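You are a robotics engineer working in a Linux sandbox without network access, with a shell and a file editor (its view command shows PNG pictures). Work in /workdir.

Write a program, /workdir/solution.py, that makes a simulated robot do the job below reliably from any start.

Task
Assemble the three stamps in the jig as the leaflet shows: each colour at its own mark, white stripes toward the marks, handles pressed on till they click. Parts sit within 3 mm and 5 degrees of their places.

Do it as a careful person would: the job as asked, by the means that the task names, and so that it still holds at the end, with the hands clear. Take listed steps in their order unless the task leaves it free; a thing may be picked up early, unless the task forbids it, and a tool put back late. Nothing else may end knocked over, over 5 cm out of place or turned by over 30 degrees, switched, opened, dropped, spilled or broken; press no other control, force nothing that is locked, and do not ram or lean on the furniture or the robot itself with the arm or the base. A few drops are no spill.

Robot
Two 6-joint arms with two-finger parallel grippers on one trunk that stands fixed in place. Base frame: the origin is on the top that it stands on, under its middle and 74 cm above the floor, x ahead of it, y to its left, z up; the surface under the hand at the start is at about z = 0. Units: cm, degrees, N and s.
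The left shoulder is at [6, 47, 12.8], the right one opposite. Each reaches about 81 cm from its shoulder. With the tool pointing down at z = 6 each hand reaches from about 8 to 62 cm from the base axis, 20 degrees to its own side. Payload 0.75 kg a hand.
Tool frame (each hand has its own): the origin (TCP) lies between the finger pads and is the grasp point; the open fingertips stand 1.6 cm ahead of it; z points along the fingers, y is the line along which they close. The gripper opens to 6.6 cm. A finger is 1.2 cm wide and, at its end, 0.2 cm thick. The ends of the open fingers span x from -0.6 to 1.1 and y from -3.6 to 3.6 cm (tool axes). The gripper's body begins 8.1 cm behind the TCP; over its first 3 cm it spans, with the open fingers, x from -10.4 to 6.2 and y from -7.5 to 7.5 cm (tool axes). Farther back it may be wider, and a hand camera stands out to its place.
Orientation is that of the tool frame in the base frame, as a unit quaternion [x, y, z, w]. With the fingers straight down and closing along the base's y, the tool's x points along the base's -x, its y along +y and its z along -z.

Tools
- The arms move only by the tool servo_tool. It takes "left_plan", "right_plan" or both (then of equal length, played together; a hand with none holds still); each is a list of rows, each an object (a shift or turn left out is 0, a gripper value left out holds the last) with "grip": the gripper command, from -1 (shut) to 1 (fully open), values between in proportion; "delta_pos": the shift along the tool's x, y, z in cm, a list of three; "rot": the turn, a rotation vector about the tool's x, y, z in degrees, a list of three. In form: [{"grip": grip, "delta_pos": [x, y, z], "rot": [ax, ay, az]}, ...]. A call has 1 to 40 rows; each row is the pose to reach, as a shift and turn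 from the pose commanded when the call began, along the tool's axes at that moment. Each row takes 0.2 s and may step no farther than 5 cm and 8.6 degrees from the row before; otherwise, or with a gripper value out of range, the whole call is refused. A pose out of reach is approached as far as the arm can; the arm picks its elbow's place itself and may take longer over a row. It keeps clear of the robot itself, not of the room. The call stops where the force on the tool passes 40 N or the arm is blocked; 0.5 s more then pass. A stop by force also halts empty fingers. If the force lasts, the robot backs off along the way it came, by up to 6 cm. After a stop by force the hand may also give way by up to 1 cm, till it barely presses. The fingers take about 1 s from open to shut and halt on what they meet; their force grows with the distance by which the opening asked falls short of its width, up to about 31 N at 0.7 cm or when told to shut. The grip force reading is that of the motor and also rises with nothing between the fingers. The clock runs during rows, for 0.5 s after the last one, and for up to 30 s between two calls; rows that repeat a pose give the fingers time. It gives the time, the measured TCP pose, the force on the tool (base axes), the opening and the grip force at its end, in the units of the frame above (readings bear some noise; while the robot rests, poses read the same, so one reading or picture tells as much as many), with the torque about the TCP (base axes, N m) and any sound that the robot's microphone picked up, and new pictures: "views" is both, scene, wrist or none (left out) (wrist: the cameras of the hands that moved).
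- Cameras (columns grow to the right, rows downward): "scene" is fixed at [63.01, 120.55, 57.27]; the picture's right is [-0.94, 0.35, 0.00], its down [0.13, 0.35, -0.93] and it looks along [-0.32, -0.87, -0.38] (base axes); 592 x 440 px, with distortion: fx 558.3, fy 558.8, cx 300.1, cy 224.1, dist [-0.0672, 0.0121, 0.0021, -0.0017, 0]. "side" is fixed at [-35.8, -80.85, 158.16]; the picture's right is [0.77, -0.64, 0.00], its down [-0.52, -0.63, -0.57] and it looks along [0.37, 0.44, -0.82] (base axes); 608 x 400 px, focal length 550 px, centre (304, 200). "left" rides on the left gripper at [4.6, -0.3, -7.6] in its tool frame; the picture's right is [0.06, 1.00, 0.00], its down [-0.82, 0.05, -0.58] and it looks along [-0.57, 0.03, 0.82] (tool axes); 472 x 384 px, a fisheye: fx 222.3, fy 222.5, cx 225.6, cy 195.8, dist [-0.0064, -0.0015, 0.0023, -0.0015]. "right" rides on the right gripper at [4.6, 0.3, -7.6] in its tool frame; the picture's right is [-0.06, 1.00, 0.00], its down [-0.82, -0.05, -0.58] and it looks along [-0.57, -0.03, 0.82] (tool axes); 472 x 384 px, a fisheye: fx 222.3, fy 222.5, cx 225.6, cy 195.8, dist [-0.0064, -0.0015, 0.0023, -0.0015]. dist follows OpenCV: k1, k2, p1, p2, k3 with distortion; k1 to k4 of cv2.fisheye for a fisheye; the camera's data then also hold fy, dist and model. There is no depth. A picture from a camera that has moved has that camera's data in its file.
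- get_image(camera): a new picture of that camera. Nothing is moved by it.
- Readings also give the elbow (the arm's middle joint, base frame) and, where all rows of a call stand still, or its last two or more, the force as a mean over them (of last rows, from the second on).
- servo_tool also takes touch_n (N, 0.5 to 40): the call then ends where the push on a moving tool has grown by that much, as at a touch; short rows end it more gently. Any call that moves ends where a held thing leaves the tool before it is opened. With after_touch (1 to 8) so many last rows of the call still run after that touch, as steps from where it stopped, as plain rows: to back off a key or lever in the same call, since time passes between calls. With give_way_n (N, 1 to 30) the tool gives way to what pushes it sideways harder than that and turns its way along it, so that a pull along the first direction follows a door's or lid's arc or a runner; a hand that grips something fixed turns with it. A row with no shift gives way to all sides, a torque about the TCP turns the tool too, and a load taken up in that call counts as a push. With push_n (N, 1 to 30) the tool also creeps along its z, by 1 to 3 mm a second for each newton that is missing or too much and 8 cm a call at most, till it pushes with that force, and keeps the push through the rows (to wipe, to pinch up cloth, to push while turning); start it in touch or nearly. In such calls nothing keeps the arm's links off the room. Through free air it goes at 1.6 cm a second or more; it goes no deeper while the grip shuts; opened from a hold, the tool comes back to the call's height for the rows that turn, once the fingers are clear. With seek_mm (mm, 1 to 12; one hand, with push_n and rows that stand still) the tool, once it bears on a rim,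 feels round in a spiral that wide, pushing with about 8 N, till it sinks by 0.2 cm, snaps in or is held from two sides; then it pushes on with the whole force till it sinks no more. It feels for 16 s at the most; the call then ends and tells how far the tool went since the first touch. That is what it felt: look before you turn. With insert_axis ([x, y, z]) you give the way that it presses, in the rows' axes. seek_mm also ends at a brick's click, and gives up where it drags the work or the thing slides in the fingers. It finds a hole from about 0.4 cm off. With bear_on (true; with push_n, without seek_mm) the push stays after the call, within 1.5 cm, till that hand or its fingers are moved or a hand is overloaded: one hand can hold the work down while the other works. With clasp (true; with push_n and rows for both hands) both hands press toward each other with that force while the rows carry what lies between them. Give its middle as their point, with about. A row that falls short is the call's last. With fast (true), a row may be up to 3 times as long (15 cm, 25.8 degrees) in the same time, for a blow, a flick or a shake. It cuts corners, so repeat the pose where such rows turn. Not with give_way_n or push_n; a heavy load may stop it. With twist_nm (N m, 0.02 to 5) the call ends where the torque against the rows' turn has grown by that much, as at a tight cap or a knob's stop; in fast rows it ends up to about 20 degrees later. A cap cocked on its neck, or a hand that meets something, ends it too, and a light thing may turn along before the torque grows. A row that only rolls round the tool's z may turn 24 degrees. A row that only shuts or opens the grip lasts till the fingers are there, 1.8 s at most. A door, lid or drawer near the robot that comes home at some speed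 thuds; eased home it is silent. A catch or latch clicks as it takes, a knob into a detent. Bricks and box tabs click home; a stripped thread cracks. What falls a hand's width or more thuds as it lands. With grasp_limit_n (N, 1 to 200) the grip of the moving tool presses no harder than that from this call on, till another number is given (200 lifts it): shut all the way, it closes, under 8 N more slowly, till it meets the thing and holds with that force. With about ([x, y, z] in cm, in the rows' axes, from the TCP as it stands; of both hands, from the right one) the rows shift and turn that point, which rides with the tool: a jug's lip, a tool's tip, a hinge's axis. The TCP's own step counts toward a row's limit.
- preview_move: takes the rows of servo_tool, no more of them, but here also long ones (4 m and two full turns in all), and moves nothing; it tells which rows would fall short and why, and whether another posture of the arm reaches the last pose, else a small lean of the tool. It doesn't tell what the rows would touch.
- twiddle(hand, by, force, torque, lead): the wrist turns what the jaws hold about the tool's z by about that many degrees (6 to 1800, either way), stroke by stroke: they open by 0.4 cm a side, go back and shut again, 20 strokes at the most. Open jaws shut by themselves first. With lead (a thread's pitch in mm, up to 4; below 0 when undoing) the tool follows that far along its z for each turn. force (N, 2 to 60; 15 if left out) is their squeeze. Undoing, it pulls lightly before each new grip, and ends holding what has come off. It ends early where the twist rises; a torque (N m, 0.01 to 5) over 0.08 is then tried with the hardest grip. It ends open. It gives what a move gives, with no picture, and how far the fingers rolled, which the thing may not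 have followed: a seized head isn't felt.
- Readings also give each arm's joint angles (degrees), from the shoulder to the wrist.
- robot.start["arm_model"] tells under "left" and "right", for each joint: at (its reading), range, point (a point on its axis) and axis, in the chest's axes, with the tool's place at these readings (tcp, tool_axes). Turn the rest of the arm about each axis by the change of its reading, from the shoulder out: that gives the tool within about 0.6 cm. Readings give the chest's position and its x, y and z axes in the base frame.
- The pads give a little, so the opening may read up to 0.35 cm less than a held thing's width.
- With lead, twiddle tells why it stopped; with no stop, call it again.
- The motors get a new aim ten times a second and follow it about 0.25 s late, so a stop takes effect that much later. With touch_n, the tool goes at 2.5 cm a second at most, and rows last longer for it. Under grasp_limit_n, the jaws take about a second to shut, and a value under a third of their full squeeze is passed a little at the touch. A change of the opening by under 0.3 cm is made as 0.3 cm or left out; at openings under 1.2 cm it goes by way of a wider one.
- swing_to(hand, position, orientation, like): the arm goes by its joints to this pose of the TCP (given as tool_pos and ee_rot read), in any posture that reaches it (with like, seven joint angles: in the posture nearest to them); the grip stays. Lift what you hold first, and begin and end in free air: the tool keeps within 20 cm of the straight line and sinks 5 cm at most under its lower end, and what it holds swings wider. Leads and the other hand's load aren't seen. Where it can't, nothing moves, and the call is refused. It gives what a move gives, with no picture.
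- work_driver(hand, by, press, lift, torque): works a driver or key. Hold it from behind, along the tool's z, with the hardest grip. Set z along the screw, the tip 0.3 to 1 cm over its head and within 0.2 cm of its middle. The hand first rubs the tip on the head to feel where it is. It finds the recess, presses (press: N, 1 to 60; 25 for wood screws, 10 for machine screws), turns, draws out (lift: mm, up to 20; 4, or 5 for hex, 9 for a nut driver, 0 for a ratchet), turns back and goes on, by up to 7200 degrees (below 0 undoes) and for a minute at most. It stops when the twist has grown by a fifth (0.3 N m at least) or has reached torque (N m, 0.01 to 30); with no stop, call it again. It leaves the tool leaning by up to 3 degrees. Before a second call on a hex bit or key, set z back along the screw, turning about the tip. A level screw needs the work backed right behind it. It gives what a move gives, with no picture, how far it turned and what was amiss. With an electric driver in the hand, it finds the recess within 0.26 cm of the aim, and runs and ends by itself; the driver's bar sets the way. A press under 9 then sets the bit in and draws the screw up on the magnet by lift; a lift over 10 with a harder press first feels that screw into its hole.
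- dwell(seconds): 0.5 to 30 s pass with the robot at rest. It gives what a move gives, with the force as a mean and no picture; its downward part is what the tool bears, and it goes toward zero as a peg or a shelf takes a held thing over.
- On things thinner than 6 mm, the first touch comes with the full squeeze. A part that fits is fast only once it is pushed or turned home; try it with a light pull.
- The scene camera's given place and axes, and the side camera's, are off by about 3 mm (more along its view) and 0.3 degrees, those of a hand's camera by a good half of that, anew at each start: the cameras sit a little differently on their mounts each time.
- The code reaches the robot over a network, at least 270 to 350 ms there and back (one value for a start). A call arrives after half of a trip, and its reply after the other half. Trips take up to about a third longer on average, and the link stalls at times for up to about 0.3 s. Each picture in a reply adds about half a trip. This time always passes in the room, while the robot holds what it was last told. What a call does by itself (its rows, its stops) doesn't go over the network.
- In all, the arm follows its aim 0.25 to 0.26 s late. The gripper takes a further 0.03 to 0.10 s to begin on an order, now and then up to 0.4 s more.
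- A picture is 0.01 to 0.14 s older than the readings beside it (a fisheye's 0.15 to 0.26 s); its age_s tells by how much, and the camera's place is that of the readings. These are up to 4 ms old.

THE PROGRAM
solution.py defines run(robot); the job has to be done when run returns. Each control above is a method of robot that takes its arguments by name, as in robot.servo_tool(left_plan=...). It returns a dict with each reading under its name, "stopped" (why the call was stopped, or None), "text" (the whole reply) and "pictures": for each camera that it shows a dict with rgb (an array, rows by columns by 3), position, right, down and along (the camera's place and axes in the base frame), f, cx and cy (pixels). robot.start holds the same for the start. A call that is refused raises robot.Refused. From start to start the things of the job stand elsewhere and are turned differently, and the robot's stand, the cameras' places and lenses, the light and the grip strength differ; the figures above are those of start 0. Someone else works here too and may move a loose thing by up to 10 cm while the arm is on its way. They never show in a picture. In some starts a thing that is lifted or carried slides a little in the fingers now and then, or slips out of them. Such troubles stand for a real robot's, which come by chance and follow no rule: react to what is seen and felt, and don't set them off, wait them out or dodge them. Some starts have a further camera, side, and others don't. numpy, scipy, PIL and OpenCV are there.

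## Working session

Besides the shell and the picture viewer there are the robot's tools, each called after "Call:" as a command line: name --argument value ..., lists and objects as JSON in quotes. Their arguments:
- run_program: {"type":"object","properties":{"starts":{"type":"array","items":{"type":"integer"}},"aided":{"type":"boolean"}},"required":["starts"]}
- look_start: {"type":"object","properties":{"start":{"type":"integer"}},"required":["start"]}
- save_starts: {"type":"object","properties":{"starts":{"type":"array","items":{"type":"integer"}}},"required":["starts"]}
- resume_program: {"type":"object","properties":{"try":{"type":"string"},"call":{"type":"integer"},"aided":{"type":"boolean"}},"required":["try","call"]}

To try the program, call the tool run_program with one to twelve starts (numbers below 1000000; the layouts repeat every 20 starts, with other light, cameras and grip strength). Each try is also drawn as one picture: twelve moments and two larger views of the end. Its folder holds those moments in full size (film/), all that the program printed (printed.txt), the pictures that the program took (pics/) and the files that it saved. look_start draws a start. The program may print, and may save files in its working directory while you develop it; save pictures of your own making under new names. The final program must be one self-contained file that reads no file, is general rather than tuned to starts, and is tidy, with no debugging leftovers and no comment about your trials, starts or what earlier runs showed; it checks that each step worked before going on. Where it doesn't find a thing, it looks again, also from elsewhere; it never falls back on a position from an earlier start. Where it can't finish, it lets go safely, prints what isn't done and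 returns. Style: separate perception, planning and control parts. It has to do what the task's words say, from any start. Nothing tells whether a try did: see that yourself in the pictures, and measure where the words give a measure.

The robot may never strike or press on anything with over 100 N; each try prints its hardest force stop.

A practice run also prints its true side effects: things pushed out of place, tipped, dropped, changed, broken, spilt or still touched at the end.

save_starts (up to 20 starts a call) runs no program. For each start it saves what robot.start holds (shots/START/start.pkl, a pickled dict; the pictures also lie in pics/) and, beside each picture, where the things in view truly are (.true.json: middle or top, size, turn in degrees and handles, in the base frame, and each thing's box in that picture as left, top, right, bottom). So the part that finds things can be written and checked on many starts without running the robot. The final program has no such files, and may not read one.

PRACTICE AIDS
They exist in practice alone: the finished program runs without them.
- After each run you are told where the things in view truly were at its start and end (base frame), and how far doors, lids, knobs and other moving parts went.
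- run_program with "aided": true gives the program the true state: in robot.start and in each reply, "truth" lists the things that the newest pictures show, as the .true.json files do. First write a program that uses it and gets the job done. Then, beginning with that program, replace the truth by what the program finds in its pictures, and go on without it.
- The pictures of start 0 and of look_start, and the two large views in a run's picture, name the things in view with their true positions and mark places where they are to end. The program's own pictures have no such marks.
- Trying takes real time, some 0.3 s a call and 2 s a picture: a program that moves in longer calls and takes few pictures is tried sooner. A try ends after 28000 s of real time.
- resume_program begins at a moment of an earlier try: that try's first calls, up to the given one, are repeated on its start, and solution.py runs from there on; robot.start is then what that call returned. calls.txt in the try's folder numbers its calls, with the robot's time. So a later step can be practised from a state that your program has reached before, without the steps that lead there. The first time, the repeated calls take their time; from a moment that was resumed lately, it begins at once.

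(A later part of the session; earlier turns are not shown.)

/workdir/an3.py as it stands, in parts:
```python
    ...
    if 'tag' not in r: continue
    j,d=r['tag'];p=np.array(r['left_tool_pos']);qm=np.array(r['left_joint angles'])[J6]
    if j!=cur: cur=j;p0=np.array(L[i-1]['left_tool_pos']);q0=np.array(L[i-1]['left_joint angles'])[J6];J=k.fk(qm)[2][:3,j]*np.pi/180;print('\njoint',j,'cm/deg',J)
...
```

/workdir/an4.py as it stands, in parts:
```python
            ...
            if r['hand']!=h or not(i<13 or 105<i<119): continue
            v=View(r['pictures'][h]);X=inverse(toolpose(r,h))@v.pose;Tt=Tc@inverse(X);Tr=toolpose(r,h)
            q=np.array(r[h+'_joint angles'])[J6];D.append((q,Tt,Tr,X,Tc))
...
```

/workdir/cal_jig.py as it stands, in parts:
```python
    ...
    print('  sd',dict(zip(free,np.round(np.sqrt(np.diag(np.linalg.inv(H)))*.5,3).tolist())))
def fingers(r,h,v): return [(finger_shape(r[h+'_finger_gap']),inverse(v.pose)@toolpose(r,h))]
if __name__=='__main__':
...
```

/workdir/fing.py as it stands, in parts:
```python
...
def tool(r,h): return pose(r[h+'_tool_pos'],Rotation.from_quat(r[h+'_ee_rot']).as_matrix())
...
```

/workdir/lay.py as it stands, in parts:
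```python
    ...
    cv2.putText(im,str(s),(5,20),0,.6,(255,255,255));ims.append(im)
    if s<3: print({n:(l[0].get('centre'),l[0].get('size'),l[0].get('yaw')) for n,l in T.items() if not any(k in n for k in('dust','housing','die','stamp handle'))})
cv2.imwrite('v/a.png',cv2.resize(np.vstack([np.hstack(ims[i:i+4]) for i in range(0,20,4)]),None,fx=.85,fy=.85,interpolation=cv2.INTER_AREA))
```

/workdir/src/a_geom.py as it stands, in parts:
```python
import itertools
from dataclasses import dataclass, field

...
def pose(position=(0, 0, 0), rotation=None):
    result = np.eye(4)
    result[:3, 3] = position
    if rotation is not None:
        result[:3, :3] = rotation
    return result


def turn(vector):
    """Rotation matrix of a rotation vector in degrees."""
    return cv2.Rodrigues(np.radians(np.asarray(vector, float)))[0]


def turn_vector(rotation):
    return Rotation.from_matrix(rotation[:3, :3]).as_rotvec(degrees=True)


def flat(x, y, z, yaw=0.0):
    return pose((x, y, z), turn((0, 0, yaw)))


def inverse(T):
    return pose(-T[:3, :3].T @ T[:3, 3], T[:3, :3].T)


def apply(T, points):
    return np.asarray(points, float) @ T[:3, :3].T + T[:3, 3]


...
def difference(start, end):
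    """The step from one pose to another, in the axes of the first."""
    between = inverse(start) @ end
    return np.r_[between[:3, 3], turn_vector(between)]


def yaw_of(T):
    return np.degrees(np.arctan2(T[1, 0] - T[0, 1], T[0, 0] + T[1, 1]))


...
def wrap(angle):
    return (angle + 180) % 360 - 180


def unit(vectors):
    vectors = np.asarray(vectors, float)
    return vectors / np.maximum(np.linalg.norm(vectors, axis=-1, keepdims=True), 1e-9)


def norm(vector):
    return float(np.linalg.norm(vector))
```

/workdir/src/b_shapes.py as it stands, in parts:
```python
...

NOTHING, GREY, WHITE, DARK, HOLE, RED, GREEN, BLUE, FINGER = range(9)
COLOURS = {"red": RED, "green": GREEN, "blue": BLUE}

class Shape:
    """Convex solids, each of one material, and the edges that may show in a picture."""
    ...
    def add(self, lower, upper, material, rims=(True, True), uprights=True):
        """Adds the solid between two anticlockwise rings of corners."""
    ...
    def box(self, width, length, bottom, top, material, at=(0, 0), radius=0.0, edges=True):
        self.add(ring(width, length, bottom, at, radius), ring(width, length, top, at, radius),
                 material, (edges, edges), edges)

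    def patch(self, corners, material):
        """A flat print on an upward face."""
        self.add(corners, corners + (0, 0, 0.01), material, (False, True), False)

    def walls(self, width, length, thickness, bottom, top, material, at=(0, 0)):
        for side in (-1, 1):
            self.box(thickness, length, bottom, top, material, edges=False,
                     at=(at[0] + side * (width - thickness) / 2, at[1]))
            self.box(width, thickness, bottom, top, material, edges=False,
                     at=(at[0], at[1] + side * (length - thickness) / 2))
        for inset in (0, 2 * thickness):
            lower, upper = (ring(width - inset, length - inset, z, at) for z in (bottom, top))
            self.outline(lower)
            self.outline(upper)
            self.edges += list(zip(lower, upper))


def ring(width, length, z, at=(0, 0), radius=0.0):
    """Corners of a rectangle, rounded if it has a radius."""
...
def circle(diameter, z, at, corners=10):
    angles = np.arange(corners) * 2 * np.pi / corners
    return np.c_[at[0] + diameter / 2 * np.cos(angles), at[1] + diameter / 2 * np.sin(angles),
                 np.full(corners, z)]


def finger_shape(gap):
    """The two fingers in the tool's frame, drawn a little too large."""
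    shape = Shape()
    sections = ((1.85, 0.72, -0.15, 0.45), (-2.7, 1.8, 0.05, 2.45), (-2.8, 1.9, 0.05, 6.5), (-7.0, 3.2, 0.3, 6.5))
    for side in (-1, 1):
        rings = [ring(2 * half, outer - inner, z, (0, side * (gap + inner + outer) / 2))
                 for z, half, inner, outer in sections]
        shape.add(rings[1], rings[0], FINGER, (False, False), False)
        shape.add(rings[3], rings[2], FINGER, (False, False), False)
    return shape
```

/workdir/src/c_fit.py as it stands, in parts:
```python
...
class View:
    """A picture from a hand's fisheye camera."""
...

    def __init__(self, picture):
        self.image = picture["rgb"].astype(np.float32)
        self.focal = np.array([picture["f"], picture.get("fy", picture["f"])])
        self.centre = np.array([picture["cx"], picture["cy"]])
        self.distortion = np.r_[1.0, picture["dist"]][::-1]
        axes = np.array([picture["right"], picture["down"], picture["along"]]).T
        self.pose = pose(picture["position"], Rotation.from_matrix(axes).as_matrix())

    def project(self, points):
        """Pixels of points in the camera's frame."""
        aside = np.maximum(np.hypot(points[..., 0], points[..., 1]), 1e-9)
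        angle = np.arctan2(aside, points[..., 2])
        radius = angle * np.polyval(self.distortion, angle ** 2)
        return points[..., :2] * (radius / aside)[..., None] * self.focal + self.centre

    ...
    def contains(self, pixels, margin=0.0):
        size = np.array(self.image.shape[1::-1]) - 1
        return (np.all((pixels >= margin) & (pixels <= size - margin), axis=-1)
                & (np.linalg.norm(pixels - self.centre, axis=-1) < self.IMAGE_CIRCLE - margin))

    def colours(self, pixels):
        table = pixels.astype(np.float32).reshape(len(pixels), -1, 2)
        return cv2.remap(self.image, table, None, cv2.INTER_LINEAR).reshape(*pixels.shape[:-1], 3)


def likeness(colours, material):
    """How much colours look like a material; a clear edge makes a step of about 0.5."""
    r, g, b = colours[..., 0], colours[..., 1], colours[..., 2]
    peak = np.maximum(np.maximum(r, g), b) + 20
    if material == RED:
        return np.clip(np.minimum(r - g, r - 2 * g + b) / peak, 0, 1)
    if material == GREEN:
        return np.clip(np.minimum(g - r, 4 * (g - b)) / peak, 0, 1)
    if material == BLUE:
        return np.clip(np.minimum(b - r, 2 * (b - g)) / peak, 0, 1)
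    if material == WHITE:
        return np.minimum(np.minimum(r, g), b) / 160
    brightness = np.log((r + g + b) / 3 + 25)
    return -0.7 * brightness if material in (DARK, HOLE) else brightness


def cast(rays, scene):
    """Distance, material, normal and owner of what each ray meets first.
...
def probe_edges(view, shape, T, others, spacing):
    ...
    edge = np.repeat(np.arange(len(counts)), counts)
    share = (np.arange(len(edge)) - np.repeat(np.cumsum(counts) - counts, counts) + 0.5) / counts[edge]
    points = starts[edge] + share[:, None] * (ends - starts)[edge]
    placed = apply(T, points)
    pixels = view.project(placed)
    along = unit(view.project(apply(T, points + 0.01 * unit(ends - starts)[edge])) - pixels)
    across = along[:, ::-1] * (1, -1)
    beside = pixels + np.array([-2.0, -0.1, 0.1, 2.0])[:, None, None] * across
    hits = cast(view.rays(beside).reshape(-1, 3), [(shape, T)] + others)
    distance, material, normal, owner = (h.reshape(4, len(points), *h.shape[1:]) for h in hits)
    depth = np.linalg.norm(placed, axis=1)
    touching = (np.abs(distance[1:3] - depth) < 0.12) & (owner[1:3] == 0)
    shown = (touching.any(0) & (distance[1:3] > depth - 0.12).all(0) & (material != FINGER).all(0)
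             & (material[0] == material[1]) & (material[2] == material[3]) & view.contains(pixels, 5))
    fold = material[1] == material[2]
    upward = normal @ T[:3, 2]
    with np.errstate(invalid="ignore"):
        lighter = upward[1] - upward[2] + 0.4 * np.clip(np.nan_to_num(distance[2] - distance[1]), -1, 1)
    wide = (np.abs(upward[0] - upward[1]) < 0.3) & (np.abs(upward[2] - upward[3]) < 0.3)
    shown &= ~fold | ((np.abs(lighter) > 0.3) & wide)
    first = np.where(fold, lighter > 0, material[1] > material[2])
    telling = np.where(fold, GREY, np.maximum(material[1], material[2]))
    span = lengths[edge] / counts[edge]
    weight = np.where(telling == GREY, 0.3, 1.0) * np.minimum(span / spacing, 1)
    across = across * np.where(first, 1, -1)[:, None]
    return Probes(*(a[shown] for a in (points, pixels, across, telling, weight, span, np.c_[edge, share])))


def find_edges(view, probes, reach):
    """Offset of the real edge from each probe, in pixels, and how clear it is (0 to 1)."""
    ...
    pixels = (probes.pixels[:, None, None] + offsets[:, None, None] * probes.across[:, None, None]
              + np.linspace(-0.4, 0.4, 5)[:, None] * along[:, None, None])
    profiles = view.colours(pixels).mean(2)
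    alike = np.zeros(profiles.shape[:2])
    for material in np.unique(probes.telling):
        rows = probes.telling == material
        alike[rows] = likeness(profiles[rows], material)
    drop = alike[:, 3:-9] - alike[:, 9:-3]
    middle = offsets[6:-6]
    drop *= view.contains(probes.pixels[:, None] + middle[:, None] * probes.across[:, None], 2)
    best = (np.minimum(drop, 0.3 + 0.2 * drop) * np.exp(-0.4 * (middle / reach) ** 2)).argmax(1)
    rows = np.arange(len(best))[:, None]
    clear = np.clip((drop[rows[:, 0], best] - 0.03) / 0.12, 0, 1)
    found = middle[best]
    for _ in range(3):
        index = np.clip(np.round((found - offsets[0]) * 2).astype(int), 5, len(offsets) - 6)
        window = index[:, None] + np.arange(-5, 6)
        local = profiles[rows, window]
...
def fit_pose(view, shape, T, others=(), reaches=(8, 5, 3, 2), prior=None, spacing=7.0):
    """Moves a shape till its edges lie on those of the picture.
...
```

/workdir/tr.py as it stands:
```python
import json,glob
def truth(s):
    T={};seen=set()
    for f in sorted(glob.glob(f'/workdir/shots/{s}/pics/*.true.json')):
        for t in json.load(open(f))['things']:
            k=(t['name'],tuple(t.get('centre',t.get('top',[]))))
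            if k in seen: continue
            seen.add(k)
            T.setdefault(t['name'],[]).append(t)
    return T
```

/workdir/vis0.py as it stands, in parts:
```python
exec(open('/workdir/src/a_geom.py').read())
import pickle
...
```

```bash
cd /workdir && python - <<'E'
s=open('src/b_shapes.py').read()
s=s.replace("NOTHING, GREY, WHITE, DARK, HOLE, RED, GREEN, BLUE, FINGER = range(9)\nCOLOURS = {\"red\": RED, \"green\": GREEN, \"blue\": BLUE}",
"NOTHING, GREY, SHADE, WHITE, DARK, HOLE, RED, GREEN, BLUE, FINGER = range(10)\nCOLOURS = {RED: \"red\", GREEN: \"green\", BLUE: \"blue\"}")
s=s.replace('''    def walls(self, width, length, thickness, bottom, top, material, at=(0, 0)):
''','''    def walls(self, width, length, thickness, bottom, top, material, at=(0, 0), edges=True):
''').replace("        for inset in (0, 2 * thickness):\n","        for inset in (0, 2 * thickness) if edges else ():\n")
s=s.replace('''def finger_shape(gap):''','''@dataclass(frozen=True)
class Kind:
    name: str
    width: float
    length: float
    height: float            # of its body
    top: float               # of its highest point
    striped: bool
    tips: float              # how far above its underside the fingertips grip it
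    entry: float             # height of its underside where it first meets its seat ...
    seat: float              # ... and where it rests, both above the table


COVER = Kind("dust cover", 3.4, 5.6, 1.5, 1.5, False, 0.65, 1.9, 1.42)
DIE = Kind("die holder", 2.66, 4.87, 2.55, 4.11, True, 1.5, 2.92, 1.62)
HOUSING = Kind("housing", 3.39, 5.6, 1.81, 1.81, False, 0.65, 4.17, 2.92)
HANDLE = Kind("handle", 3.19, 5.6, 2.19, 2.19, True, 0.8, 5.73, 4.73)
LAYERS = (COVER, DIE, HOUSING, HANDLE)

JIG_WIDTH, JIG_LENGTH, PLATE_TOP = 8.62, 25.4, 1.42
POCKET_X, MARK_X, PITCH = 0.82, -2.98, 8.2
MARK_WIDTH, MARK_LENGTH = 1.4, 5.2
POST_Y = 1.11


@functools.cache
def part_shape(kind, colour):
    shape = Shape()
    if kind is COVER:
        shape.walls(kind.width, kind.length, 0.28, 0, kind.height, SHADE)
        shape.walls(kind.width, kind.length, 0.28, kind.height, kind.height + 0.005, WHITE, edges=False)
        shape.box(kind.width - 0.1, kind.length - 0.1, 0, 0.2, SHADE, edges=False)
    elif kind is DIE:
        shape.box(kind.width, kind.length, 0, kind.height, colour)
        shape.box(0.51, 4.07, 1.89, 2.62, WHITE, at=(-1.15, 0))
        for at in ((0, -POST_Y), (0, POST_Y)):
            shape.add(circle(0.7, kind.height, at), circle(0.7, 3.8, at), GREY)
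            shape.add(circle(0.7, 3.8, at), circle(0.54, kind.top, at), GREY, (False, True))
    elif kind is HOUSING:
        shape.box(kind.width, kind.length, 0, kind.height, DARK)
        for at in ((0, -POST_Y), (0, POST_Y)):
            shape.patch(circle(0.83, kind.height, at, 12), HOLE)
    else:
        shape.box(kind.width, kind.length, 0, kind.height, colour, radius=0.68)
        shape.box(0.57, 4.07, 1.83, 2.2, WHITE, at=(-1.373, 0))
        shape.patch(ring(1.85, 4.27, kind.height, (0.25, 0)), WHITE)
    return shape


@functools.cache
def jig_shape(colours):
    """The jig, with the colours of its marks in the order of rising y."""
    shape = Shape()
    shape.box(JIG_WIDTH, JIG_LENGTH, 0, PLATE_TOP, GREY)
    for y, colour in zip((-PITCH, 0, PITCH), colours):
        shape.walls(4.3, 6.5, 0.355, PLATE_TOP, COVER.entry, DARK, (POCKET_X, y))
        shape.patch(ring(MARK_WIDTH, MARK_LENGTH, PLATE_TOP, (MARK_X, y)), colour)
    return shape


def finger_shape(gap):''')
open('src/b_shapes.py','w').write(s)
s=open('src/a_geom.py').read()
s=s.replace("import itertools\n","import functools\nimport itertools\n")
open('src/a_geom.py','w').write(s)
s=open('src/c_fit.py').read()
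s=s.replace('''    def __init__(self, picture):
''','''    def __init__(self, picture, correction, tool, gap):
''').replace('''        self.pose = pose(picture["position"], Rotation.from_matrix(axes).as_matrix())
''','''        self.pose = correction @ pose(picture["position"], Rotation.from_matrix(axes).as_matrix())
        self.tool = tool
        self.fingers = (finger_shape(gap), inverse(self.pose) @ tool)
''')
s=s.replace("    if material == WHITE:\n","    if material in (WHITE, SHADE):\n")
s=s.replace("[(shape, T)] + others)","[(shape, T), view.fingers] + others)")
s=s.replace('''    shown = (touching.any(0) & (distance[1:3] > depth - 0.12).all(0) & (material != FINGER).all(0)
             & (material[0] == material[1]) & (material[2] == material[3]) & view.contains(pixels, 5))
''','''    stuff = np.where(material == SHADE, WHITE, material)
    shown = (touching.any(0) & (distance[1:3] > depth - 0.12).all(0) & (material != FINGER).all(0)
             & (stuff[0] == stuff[1]) & (stuff[2] == stuff[3]) & view.contains(pixels, 5))
''')
s=s.replace("    weight = np.where(telling == GREY, 0.3, 1.0)","    weight = np.where(telling <= SHADE, 0.3, 1.0)")
s=s.replace('''    middle = offsets[6:-6]
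''','''    shaded = probes.telling == SHADE
    drop[shaded] = np.linalg.norm(profiles[shaded, 3:-9] - profiles[shaded, 9:-3], axis=2) / 300
    middle = offsets[6:-6]
''')
open('src/c_fit.py','w').write(s)
E
cat > src/d_find.py <<'E'


@dataclass(eq=False)
class Part:
    kind: Kind
    colour: int              # WHITE and DARK for covers and housings
    pose: np.ndarray         # in the base frame
    support: float = 0.0

    @property
    def shape(self):
        return part_shape(self.kind, self.colour)

    @property
    def name(self):
        return f"{COLOURS[self.colour]} {self.kind.name}" if self.kind.striped else self.kind.name

    @property
    def middle(self):
        return apply(self.pose, (0, 0, self.kind.height / 2))


@dataclass
class Jig:
    colours: tuple
    pose: np.ndarray

    @property
    def shape(self):
        return jig_shape(self.colours)


def fit_thing(view, thing, start=None, others=(), reaches=(8, 5, 3, 2), sigma=(3, 3, 1, 8, 8, 30)):
    """fit_pose for a part or the jig, with all poses in the base frame."""
    to_camera = inverse(view.pose)
    T = to_camera @ (thing.pose if start is None else start)
    scene = [(other.shape, to_camera @ other.pose) for other in others]
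    fit = fit_pose(view, thing.shape, T, scene, reaches, (T, sigma))
    fit.pose = view.pose @ fit.pose
    return fit


class PlanView:
    """A picture laid flat on a level plane, to search it for rectangles."""

    SCALE = 4                # pixels per cm

    def __init__(self, view, height):
        half = int(self.SCALE * 1.3 * (view.pose[2, 3] - height))
        self.size = 2 * half + 1
        self.origin = view.pose[:2, 3] - half / self.SCALE
        grid = np.stack(np.meshgrid(*[np.arange(self.size)] * 2), -1)
        points = np.dstack([self.origin + grid / self.SCALE, np.full(grid.shape[:2], height)])
        pixels = view.project(apply(inverse(view.pose), points))
        self.image = view.colours(pixels)
        self.valid = view.shows(points) & (np.linalg.norm(grid - half, axis=2) < half)

    def rectangles(self, material, width, length, least, count):
        """Contrast, x, y and yaw of rectangles that look more like the material than all round them."""
        alike = likeness(self.image, material).astype(np.float32)
        if material in COLOURS:
            alike = np.minimum(alike, 0.4)
        alike[~self.valid] = np.median(alike[self.valid])
        middle, size = ((self.size - 1) / 2,) * 2, (self.size, self.size)
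        across, along = (int(self.SCALE * side / 2) for side in (width, length))
        yaws, scores = range(0, 180, 10), []
        for yaw in yaws:
            turning = cv2.getRotationMatrix2D(middle, yaw, 1)
            turned = cv2.warpAffine(alike, turning, size, borderMode=cv2.BORDER_REPLICATE)
            beside, beyond = cv2.blur(turned, (3, 2 * along + 1)), cv2.blur(turned, (2 * across + 1, 3))
            around = np.sort([np.roll(beside, side * (across + 3), 1) for side in (-1, 1)]
                             + [np.roll(beyond, side * (along + 3), 0) for side in (-1, 1)], axis=0)
            contrast = cv2.blur(turned, (2 * across + 1, 2 * along + 1)) - (around[2] + around[3]) / 2
            scores.append(cv2.warpAffine(contrast, turning, size, flags=cv2.INTER_LINEAR | cv2.WARP_INVERSE_MAP))
        best = np.max(scores, axis=0) * self.valid
        peaks = np.argwhere((best > least) & (best == ndimage.maximum_filter(best, 4 * self.SCALE + 1)))
        found = [(best[row, column], *(self.origin + np.array([column, row]) / self.SCALE),
                  yaws[np.argmax([score[row, column] for score in scores])]) for row, column in peaks]
        return sorted(found, reverse=True)[:count]
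E
python - <<'E'
s=open('/workdir/src/c_fit.py').read()
s=s.replace('''    def colours(self, pixels):''','''    def shows(self, points):
        """Whether points of the base frame are in the picture, and not behind the fingers."""
        placed = apply(inverse(self.pose), points)
        hidden = cast(unit(placed).reshape(-1, 3), [self.fingers])[1].reshape(placed.shape[:-1]) == FINGER
        return self.contains(self.project(placed), 2) & ~hidden & (unit(placed)[..., 1] > -0.45)

    def colours(self, pixels):''')
open('/workdir/src/c_fit.py','w').write(s)
E
cat > dev.py <<'E'
import glob,pickle,time,sys,os
for _f in sorted(glob.glob('/workdir/src/*.py')): exec(compile(open(_f).read(),_f,'exec'))
np.set_printoptions(precision=2,suppress=True,linewidth=200)
def toolpose(r,h): return pose(r[h+'_tool_pos'],Rotation.from_quat(r[h+'_ee_rot']).as_matrix())
def mkview(r,h=None):
    h=h or r['hand'];return View(r['pictures'][h],np.eye(4),toolpose(r,h),r[h+'_finger_gap'])
def draw(view,things,sc=3,size=None,reach=2,others=(),label=False):
    im=cv2.resize(view.image.astype(np.uint8)[:,:,::-1],None,fx=sc,fy=sc,interpolation=cv2.INTER_CUBIC)
    C=inverse(view.pose);txt=[]
    for th in things:
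      T=C@th.pose
      p=probe_edges(view,th.shape,T,[(o.shape,C@o.pose) for o in list(things)+list(others) if o is not th],7.)
      if len(p.points):
        f,c=find_edges(view,p,reach)
        for px,a,ff,cc,sp in zip(p.pixels,p.across,f,c,p.span):
          t=a[::-1]*(1,-1)*sp*.3;q=lambda u:tuple(np.round(((u+.5)*sc-.5)*16).astype(int))
          cv2.line(im,q(px-t),q(px+t),(0,255,255) if cc>.3 and abs(ff)<1 else (255,0,255),1,cv2.LINE_AA,4)
      if label and hasattr(th,'kind'): txt.append((view.project(T[:3,3])*sc,'%s %.2f'%(th.kind.name[:3],th.support)))
    if size:
        c=(view.project(apply(C@things[0].pose,[[0,0,1.]]))[0]*sc).astype(int);w,h=size[0]*sc//2,size[1]*sc//2
        im=cv2.copyMakeBorder(im,h,h,w,w,cv2.BORDER_CONSTANT);c=np.clip(c,0,[472*sc-1,384*sc-1]);im=im[c[1]:c[1]+2*h,c[0]:c[0]+2*w]
    im=im[::-1,::-1].copy()
    for p,t in txt: cv2.putText(im,t,(int(im.shape[1]-p[0]),int(im.shape[0]-p[1])),0,.4,(255,0,0),1)
    return im
def sheet(ims,cols,out='/workdir/v/a.png'):
    ims=list(ims)
    while len(ims)%cols: ims.append(ims[0]*0)
    cv2.imwrite(out,np.vstack([np.hstack(ims[i:i+cols]) for i in range(0,len(ims),cols)]))
def true_parts(things):
    out=[]
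    for t in things:
        n=t['name'];k=COVER if 'dust' in n else DIE if 'die h' in n else HOUSING if 'housing' in n else HANDLE if 'stamp handle' in n else None
        if k is None: continue
        c=WHITE if k is COVER else DARK if k is HOUSING else {v:k for k,v in COLOURS.items()}[n.split()[0]]
        p=Part(k,c,flat(*t['centre'][:2],t['centre'][2]-k.top/2,t['yaw']+90));p.tilt=t['tilt'];out.append(p)
    return out
E
cat > t_det.py <<'E'
exec(open('dev.py').read())
from tr import truth
for s in (0,3,4):
    L=pickle.load(open(f'runs/005_start{s}/log.pkl','rb'));TP=true_parts([t for l in truth(s).values() for t in l])
    for i in range(6):
        v=mkview(L[i]);t=time.time();P=PlanView(v,1.7);o=[]
        for m,w,l,least in((WHITE,3.4,5.6,.03),(DARK,3.4,5.6,.08),(RED,3.2,5.4,.05),(GREEN,3.2,5.4,.05),(BLUE,3.2,5.4,.05)):
            for c,x,y,yaw in P.rectangles(m,w,l,least,6):
                d=min([(norm(p.pose[:2,3]-(x,y)),wrap(2*(yaw_of(p.pose)-yaw))/2) for p in TP if p.colour==m]+[(99,0)])
                o.append('%d:%.2f'%(m,c)+('(%.1f,%.0f)'%d if d[0]<3.5 else ' X'))
        print(s,i,'%.2fs'%(time.time()-t),' '.join(o))
    cv2.imwrite('v/b.png',(P.image*P.valid[...,None])[:,:,::-1])
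E
python t_det.py
```

```text
0 0 0.46s 3:0.21 X 3:0.07 X 3:0.07 X 3:0.06 X 3:0.06 X 3:0.05 X 4:0.15 X 4:0.11 X 6:0.18(0.7,-3)
0 1 0.47s 3:0.20 X 3:0.19 X 3:0.18 X 3:0.18 X 3:0.17 X 3:0.16(1.4,-88) 4:0.18 X 4:0.12 X 4:0.11 X 4:0.10 X 4:0.09 X 4:0.09 X 6:0.18(1.3,57) 6:0.08 X 8:0.18(0.8,-4) 8:0.18 X 8:0.15 X 8:0.11 X
0 2 0.47s 3:0.36(1.2,-1) 3:0.18 X 3:0.16(2.3,32) 3:0.15 X 3:0.12 X 3:0.11 X 4:0.25 X 4:0.18 X 4:0.18 X 4:0.10 X 8:0.16(0.2,-54)
0 3 0.48s 3:0.26 X 3:0.25 X 3:0.19 X 3:0.12 X 3:0.09 X 3:0.08 X 4:0.42(1.5,-6) 4:0.24(2.0,-7) 4:0.10 X 6:0.05 X
0 4 0.46s 3:0.40 X 3:0.35 X 3:0.23 X 3:0.22 X 3:0.18 X 3:0.17 X 4:0.17(3.4,63) 4:0.15 X 4:0.15 X 4:0.10 X 4:0.09 X 6:0.14(1.2,32) 6:0.10 X 7:0.10(1.7,-4) 7:0.10 X 7:0.08 X 8:0.11 X
0 5 0.46s 3:0.40 X 3:0.36 X 3:0.35 X 3:0.07 X 3:0.07 X 3:0.07 X 4:0.62(1.2,-37) 4:0.37 X 4:0.34 X 4:0.24(1.9,54) 4:0.22 X 4:0.20 X 6:0.22(1.9,22) 6:0.07 X 7:0.10(1.6,-4) 8:0.13(2.1,2)
3 0 0.50s 3:0.30 X 3:0.23 X 3:0.17 X 3:0.17 X 3:0.14(0.9,-19) 3:0.09 X 4:0.28 X 4:0.24 X 4:0.22 X 4:0.21 X 4:0.13 X 4:0.10 X
3 1 0.50s 3:0.45(0.9,-3) 3:0.39(2.2,-9) 3:0.28 X 3:0.23 X 3:0.22 X 3:0.18 X 4:0.18 X 4:0.14 X 4:0.14 X 4:0.11 X 4:0.10 X 4:0.10 X 6:0.27(1.7,-8) 6:0.15 X 8:0.21 X 8:0.15 X
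3 2 0.47s 3:0.32(3.1,-3) 3:0.30 X 3:0.24 X 3:0.10 X 3:0.09 X 3:0.08 X 4:0.25 X 4:0.25 X 4:0.22 X 4:0.19 X 4:0.12 X 4:0.10 X 6:0.22 X 8:0.23(2.4,0) 8:0.19 X
3 3 0.48s 3:0.31 X 3:0.26 X 3:0.20 X 3:0.16 X 3:0.16 X 3:0.08 X 4:0.52 X 4:0.46 X 4:0.35 X 4:0.28 X 4:0.15 X 6:0.15(2.3,67) 6:0.07 X
3 4 0.47s 3:0.33 X 3:0.32 X 3:0.31 X 3:0.30 X 3:0.28 X 3:0.17 X 4:0.30 X 4:0.27(1.0,-9) 4:0.25(1.0,-5) 4:0.16 X 4:0.16 X 4:0.12 X 6:0.14 X 7:0.20(1.1,1) 7:0.13 X 7:0.05 X 8:0.15 X
3 5 0.48s 3:0.31 X 3:0.17 X 3:0.08 X 3:0.07 X 3:0.07 X 3:0.07 X 4:0.37(2.2,-5) 4:0.35(2.3,1) 4:0.21 X 4:0.20 X 4:0.19(3.4,77) 4:0.14 X 6:0.21 X 7:0.18(1.7,51) 8:0.14(0.9,-8)
4 0 0.44s 3:0.28 X 3:0.28 X 3:0.23 X 3:0.16 X 3:0.10 X 3:0.08 X 4:0.14 X 4:0.10 X 4:0.10 X 4:0.08 X 8:0.25(2.2,1)
4 1 0.44s 3:0.35 X 3:0.23 X 3:0.21 X 3:0.20 X 3:0.18 X 3:0.17 X 4:0.28 X 4:0.22 X 4:0.19 X 4:0.15 X 4:0.15 X 4:0.12 X 6:0.21(1.9,13) 6:0.14 X 7:0.11 X 8:0.24 X 8:0.15(2.5,61) 8:0.12 X
4 2 0.42s 3:0.55(2.5,-4) 3:0.48(3.0,0) 3:0.10 X 3:0.10 X 3:0.09 X 3:0.09 X 4:0.46 X 4:0.26 X 4:0.25 X 4:0.13 X 4:0.09 X 4:0.09 X 6:0.21(2.7,13) 7:0.19(2.5,-15)
4 3 0.41s 3:0.26 X 3:0.22 X 3:0.22 X 3:0.20 X 3:0.08 X 3:0.07 X 4:0.13 X 4:0.11 X 6:0.12(1.7,76) 6:0.10(1.2,-64) 7:0.08(1.7,42)
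4 4 0.40s 3:0.31 X 3:0.25 X 3:0.24 X 3:0.22 X 3:0.19 X 3:0.18 X 4:0.22(0.1,-1) 4:0.22 X 4:0.16(0.4,-24) 4:0.14 X 4:0.14 X 4:0.14 X 6:0.15(0.6,-4) 7:0.15(1.5,-78) 7:0.13 X 8:0.14 X 8:0.06(2.0,-65)
4 5 0.40s 3:0.43 X 3:0.24 X 3:0.12 X 3:0.11 X 3:0.07 X 3:0.07 X 4:0.37 X 4:0.26(1.5,-71) 4:0.21(0.1,-14) 4:0.18(0.7,5) 4:0.14 X 4:0.13 X 7:0.27(0.6,2) 8:0.10(1.4,-15) 8:0.05(2.2,65)[ WARN:0@3.029] global loadsave.cpp:1063 imwrite_ Unsupported depth image for selected encoder is fallbacked to CV_8U.
```

```bash
cd /workdir && sed -i 's/unit(placed)\[..., 1\] > -0.45/unit(placed)[..., 1] < 0.45/' src/c_fit.py && cat >> t_det.py <<'E'
ims=[]
for s in (0,3):
    L=pickle.load(open(f'runs/005_start{s}/log.pkl','rb'))
    for i in range(6):
        P=PlanView(mkview(L[i]),1.7);ims.append(cv2.resize((P.image*P.valid[...,None])[:,:,::-1].astype(np.uint8),(300,300)))
sheet(ims,6)
E
python t_det.py
```

```text
0 0 0.46s 3:0.27(0.5,-8) 3:0.21 X 3:0.18 X 3:0.13 X 3:0.10 X 3:0.09 X 4:0.17 X 4:0.15 X 4:0.12 X 4:0.11 X 4:0.11 X 4:0.09 X 6:0.18(0.7,-3) 8:0.21(0.6,-4)
0 1 0.46s 3:0.48(0.7,-1) 3:0.35(0.8,-3) 3:0.20 X 3:0.19 X 3:0.18 X 3:0.18 X 4:0.18 X 4:0.12 X 4:0.12 X 4:0.11 X 4:0.10 X 4:0.09 X 6:0.18(1.3,57) 6:0.08 X 8:0.18(0.8,-4) 8:0.18 X 8:0.15 X 8:0.11 X
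0 2 0.44s 3:0.36(1.2,-1) 3:0.20 X 3:0.18 X 3:0.16(2.3,32) 3:0.16 X 3:0.15 X 4:0.35 X 4:0.30 X 4:0.25 X 4:0.18 X 4:0.10 X 7:0.20(0.8,0) 8:0.16(0.2,-54)
0 3 0.45s 3:0.26 X 3:0.26 X 3:0.25 X 3:0.24 X 3:0.21 X 3:0.19 X 4:0.39(1.3,14) 4:0.34(1.8,3) 4:0.11 X 4:0.11 X 4:0.10 X 6:0.14(1.3,2) 6:0.05 X 7:0.10(1.9,-4) 7:0.10(1.7,-4) 7:0.10(1.5,-4)
0 4 0.45s 3:0.40 X 3:0.35 X 3:0.23 X 3:0.22 X 3:0.18 X 3:0.17 X 4:0.19 X 4:0.17(3.4,63) 4:0.16 X 4:0.15 X 4:0.12 X 4:0.10 X 6:0.14(1.2,32) 6:0.10 X 7:0.10(1.7,-4) 7:0.10 X 7:0.08 X 8:0.11(3.0,-38) 8:0.11 X
0 5 0.47s 3:0.40 X 3:0.36 X 3:0.35 X 3:0.07 X 3:0.07 X 3:0.07 X 4:0.61(1.2,-37) 4:0.34 X 4:0.28 X 4:0.22(1.9,54) 4:0.22 X 4:0.17 X 6:0.22(1.9,22) 6:0.07 X 7:0.10(1.6,-4) 8:0.12(2.1,2)
3 0 0.47s 3:0.54(1.3,1) 3:0.37(2.1,-3) 3:0.30 X 3:0.24 X 3:0.18 X 3:0.17 X 4:0.28 X 4:0.24 X 4:0.22 X 4:0.21 X 4:0.16 X 4:0.16 X 6:0.28(1.7,2)
3 1 0.48s 3:0.45(0.9,-3) 3:0.39(2.2,-9) 3:0.28 X 3:0.23 X 3:0.22 X 3:0.18 X 4:0.18 X 4:0.12 X 4:0.12 X 4:0.11 X 4:0.11 X 4:0.11 X 6:0.27(1.7,-8) 6:0.15 X 8:0.27(1.3,0) 8:0.21 X 8:0.15 X
3 2 0.47s 3:0.31(3.1,-3) 3:0.30 X 3:0.23 X 3:0.16(2.4,80) 3:0.10 X 3:0.09 X 4:0.28 X 4:0.25 X 4:0.22 X 4:0.19 X 4:0.12 X 4:0.11 X 6:0.22 X 7:0.24(2.6,-10) 8:0.23(2.4,0) 8:0.19 X
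3 3 0.48s 3:0.31 X 3:0.27 X 3:0.26 X 3:0.21 X 3:0.21 X 3:0.16 X 4:0.52 X 4:0.46 X 4:0.35 X 4:0.32 X 4:0.28 X 4:0.27(1.2,-39) 6:0.15(2.3,67) 6:0.07 X 7:0.16(1.0,1)
3 4 0.49s 3:0.33 X 3:0.32 X 3:0.31 X 3:0.30 X 3:0.28 X 3:0.27 X 4:0.30 X 4:0.30(1.2,1) 4:0.26(0.5,7) 4:0.25(1.0,-5) 4:0.18 X 4:0.17 X 6:0.14 X 7:0.20(1.1,1) 7:0.13 X 7:0.05 X 8:0.15 X 8:0.13(0.2,-18)
3 5 0.49s 3:0.31 X 3:0.17 X 3:0.08 X 3:0.08 X 3:0.07 X 3:0.07 X 4:0.37(2.2,-5) 4:0.35(2.3,1) 4:0.23 X 4:0.21 X 4:0.20 X 4:0.19 X 6:0.21 X 7:0.18(1.7,51) 8:0.14(0.9,-8)
4 0 0.45s 3:0.30 X 3:0.28 X 3:0.24 X 3:0.16 X 3:0.15 X 3:0.10 X 4:0.21 X 4:0.18 X 4:0.16 X 4:0.14 X 4:0.13 X 4:0.10 X 6:0.29(1.7,3) 6:0.07 X 8:0.25(2.2,1)
4 1 0.41s 3:0.59(2.0,0) 3:0.54(2.5,7) 3:0.38(2.4,6) 3:0.34 X 3:0.23 X 3:0.20 X 4:0.28 X 4:0.22 X 4:0.20 X 4:0.19 X 4:0.15 X 4:0.15 X 6:0.21(1.9,13) 6:0.14 X 7:0.25(2.3,-5) 7:0.11 X 8:0.24 X 8:0.15(2.5,61) 8:0.12 X
4 2 0.41s 3:0.55(2.5,-4) 3:0.48(3.0,0) 3:0.10 X 3:0.09 X 3:0.09 X 3:0.08 X 4:0.35 X 4:0.26 X 4:0.24 X 4:0.14 X 4:0.13 X 4:0.10 X 6:0.21(2.7,13) 7:0.19(2.5,-15)
4 3 0.42s 3:0.37 X 3:0.37 X 3:0.28 X 3:0.23 X 3:0.21 X 3:0.10 X 4:0.38(0.4,-1) 4:0.24(1.3,6) 4:0.13 X 4:0.11 X 4:0.11 X 4:0.09 X 6:0.12(1.7,76) 6:0.10(1.2,-64) 7:0.10(1.6,52) 7:0.10(1.6,-48)
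4 4 0.43s 3:0.31 X 3:0.31 X 3:0.25 X 3:0.24 X 3:0.22 X 3:0.19 X 4:0.22(0.1,-1) 4:0.22 X 4:0.18(1.0,-15) 4:0.16(0.4,-24) 4:0.15 X 4:0.14 X 6:0.15(0.6,-4) 7:0.15(1.5,-78) 7:0.13 X 8:0.15(0.4,5) 8:0.14 X
4 5 0.43s 3:0.43 X 3:0.24 X 3:0.12 X 3:0.11 X 3:0.07 X 3:0.07 X 4:0.37 X 4:0.29 X 4:0.26(1.5,-71) 4:0.21 X 4:0.20(0.1,-14) 4:0.18(0.7,5) 7:0.27(0.6,2) 8:0.10(1.4,-15) 8:0.05(2.2,65)[ WARN:0@2.906] global loadsave.cpp:1063 imwrite_ Unsupported depth image for selected encoder is fallbacked to CV_8U.
```

View /workdir/v/a.png

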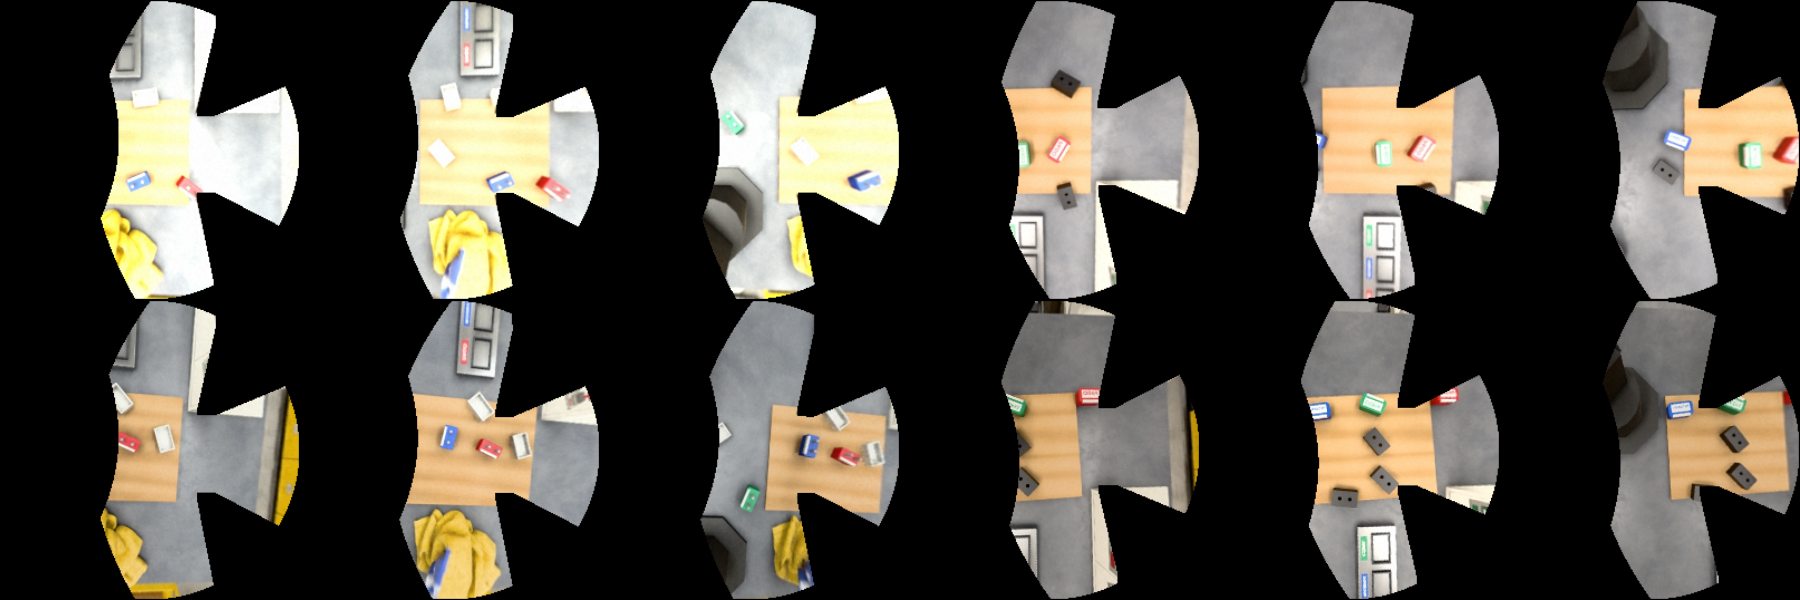

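```bash
cd /workdir && cat > src/f_arm.py <<'E'


# ------------------------------------------------------------------- control

DOWN = np.diag([-1.0, 1.0, -1.0])
BASE, SHOULDER, ELBOW, FOREARM, WRIST, ROLL = range(6)


class Chain:
    """Kinematics of one arm."""

    JOINTS = [0, 1, 3, 4, 5, 6]          # of the seven that are read, these move
    MARGINS = np.array([3, 3, 8, 3, 3, 3])

    def __init__(self, model, chest):
        self.axes = unit(np.array(model["axis"])[self.JOINTS]) @ chest[:3, :3].T
        self.points = apply(chest, np.array(model["point"])[self.JOINTS])
        self.rest = np.array(model["at"])[self.JOINTS]
        self.limits = np.array(model["range"])[self.JOINTS].T + (self.MARGINS, -self.MARGINS)
        self.tool = chest @ pose(model["tcp"], Rotation.from_matrix(np.transpose(model["tool_axes"])).as_matrix())
        self.shoulder = self.points[SHOULDER]

    def forward(self, joints):
        """The tool's pose, and its shift and turn in the base's axes for a degree of each joint."""
        T, axes, points = np.eye(4), [], []
        for axis, point, angle in zip(self.axes, self.points, joints - self.rest):
            axes.append(T[:3, :3] @ axis)
            points.append(apply(T, point))
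            rotation = turn(axis * angle)
            T = T @ pose(point - rotation @ point, rotation)
        T = T @ self.tool
        return T, np.vstack([np.radians(np.cross(axes, T[:3, 3] - points)).T, np.transpose(axes)])

    def solve(self, goal, seed=None):
        """Joint angles for a pose of the tool, or None where it is out of reach."""
        joints = np.array(self.guess(goal) if seed is None else seed, float)
        for _ in range(25):
            T, jacobian = self.forward(joints)
            error = np.r_[goal[:3, 3] - T[:3, 3], turn_vector(goal[:3, :3] @ T[:3, :3].T)]
            if np.abs(error).max() < 1e-3:
                joints[ROLL] = wrap(joints[ROLL])
                return joints if np.all((joints > self.limits[0]) & (joints < self.limits[1])) else None
            change = np.linalg.solve(jacobian.T @ jacobian + 1e-6 * np.eye(6), jacobian.T @ error)
            joints += change * min(1, 25 / np.abs(change).max())
        return None

    def guess(self, goal):
        joints = self.rest.copy()
        swing = wrap(self.bearing(goal) - self.bearing(self.tool))
        joints[BASE] += swing * self.axes[BASE, 2]
        joints[ROLL] += wrap(yaw_of(goal[:3, :3] @ self.tool[:3, :3].T) - swing) * np.sign(self.axes[ROLL, 2])
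        return joints

    def bearing(self, T):
        return np.degrees(np.arctan2(*(T[:2, 3] - self.shoulder[:2])[::-1]))

    def radius(self, T):
        return norm(T[:2, 3] - self.shoulder[:2])
E
cat > solution.py <<'E'
import pickle
exec(open('/workdir/src/a_geom.py').read())
exec(open('/workdir/src/f_arm.py').read())
def run(robot):
    LOG=[];last=robot.start
    chest=pose(last['chest position'],np.transpose(last['chest axes']))
    tr=robot.start['truth'];jy=[t for t in tr if t['name']=='stamp jig'][0]['centre'][1]
    for h,sg in(('left',1),('right',-1)):
        last=robot.swing_to(hand=h,position=[34,30*sg,21],orientation=[0,1,0,0],like=last[h+'_joint angles'])
    for h,sg in(('left',1),('right',-1)):
        C=pose((34,30*sg,21),DOWN)
        def go(G,views='wrist',thing=None):
            nonlocal C,last
            d=difference(C,G);n=int(max(1,np.ceil(norm(d[:3])/3.5),np.ceil(norm(d[3:])/8)))
            rows=[dict(delta_pos=list(d[:3]*(i+1)/n),rot=list(d[3:]*(i+1)/n)) for i in range(n)]
            last=robot.servo_tool(**{h+'_plan':rows+rows[-1:]*2},views=views);C=G
            if views!='none':LOG.append(dict(last,hand=h,thing=thing))
        go(pose((35,4*sg,18),DOWN))
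        for x in (49,38,27,16): go(pose((x,jy+30*sg,21),DOWN))
        parts=[t for t in tr if any(k in t['name'] for k in('dust','die h','housing','stamp handle')) and (t['centre'][1]-jy)*sg>0]
        parts.sort(key=lambda t:-t['tilt'])
        for t in parts[:3]:
            yaw=(t['yaw']+180)%180-90
            go(flat(*t['centre'][:2],12,yaw)@pose((2,0,0),DOWN),thing=t)
        go(pose((30,30*sg,21),DOWN),'none')
    pickle.dump(LOG,open('log.pkl','wb'))
E
python - <<'E'
import json,glob
t=json.load(open('/workdir/shots/3/pics/000_scene.true.json'));print(t.keys())
E
```

```text
dict_keys(['time_s', 'things'])
```

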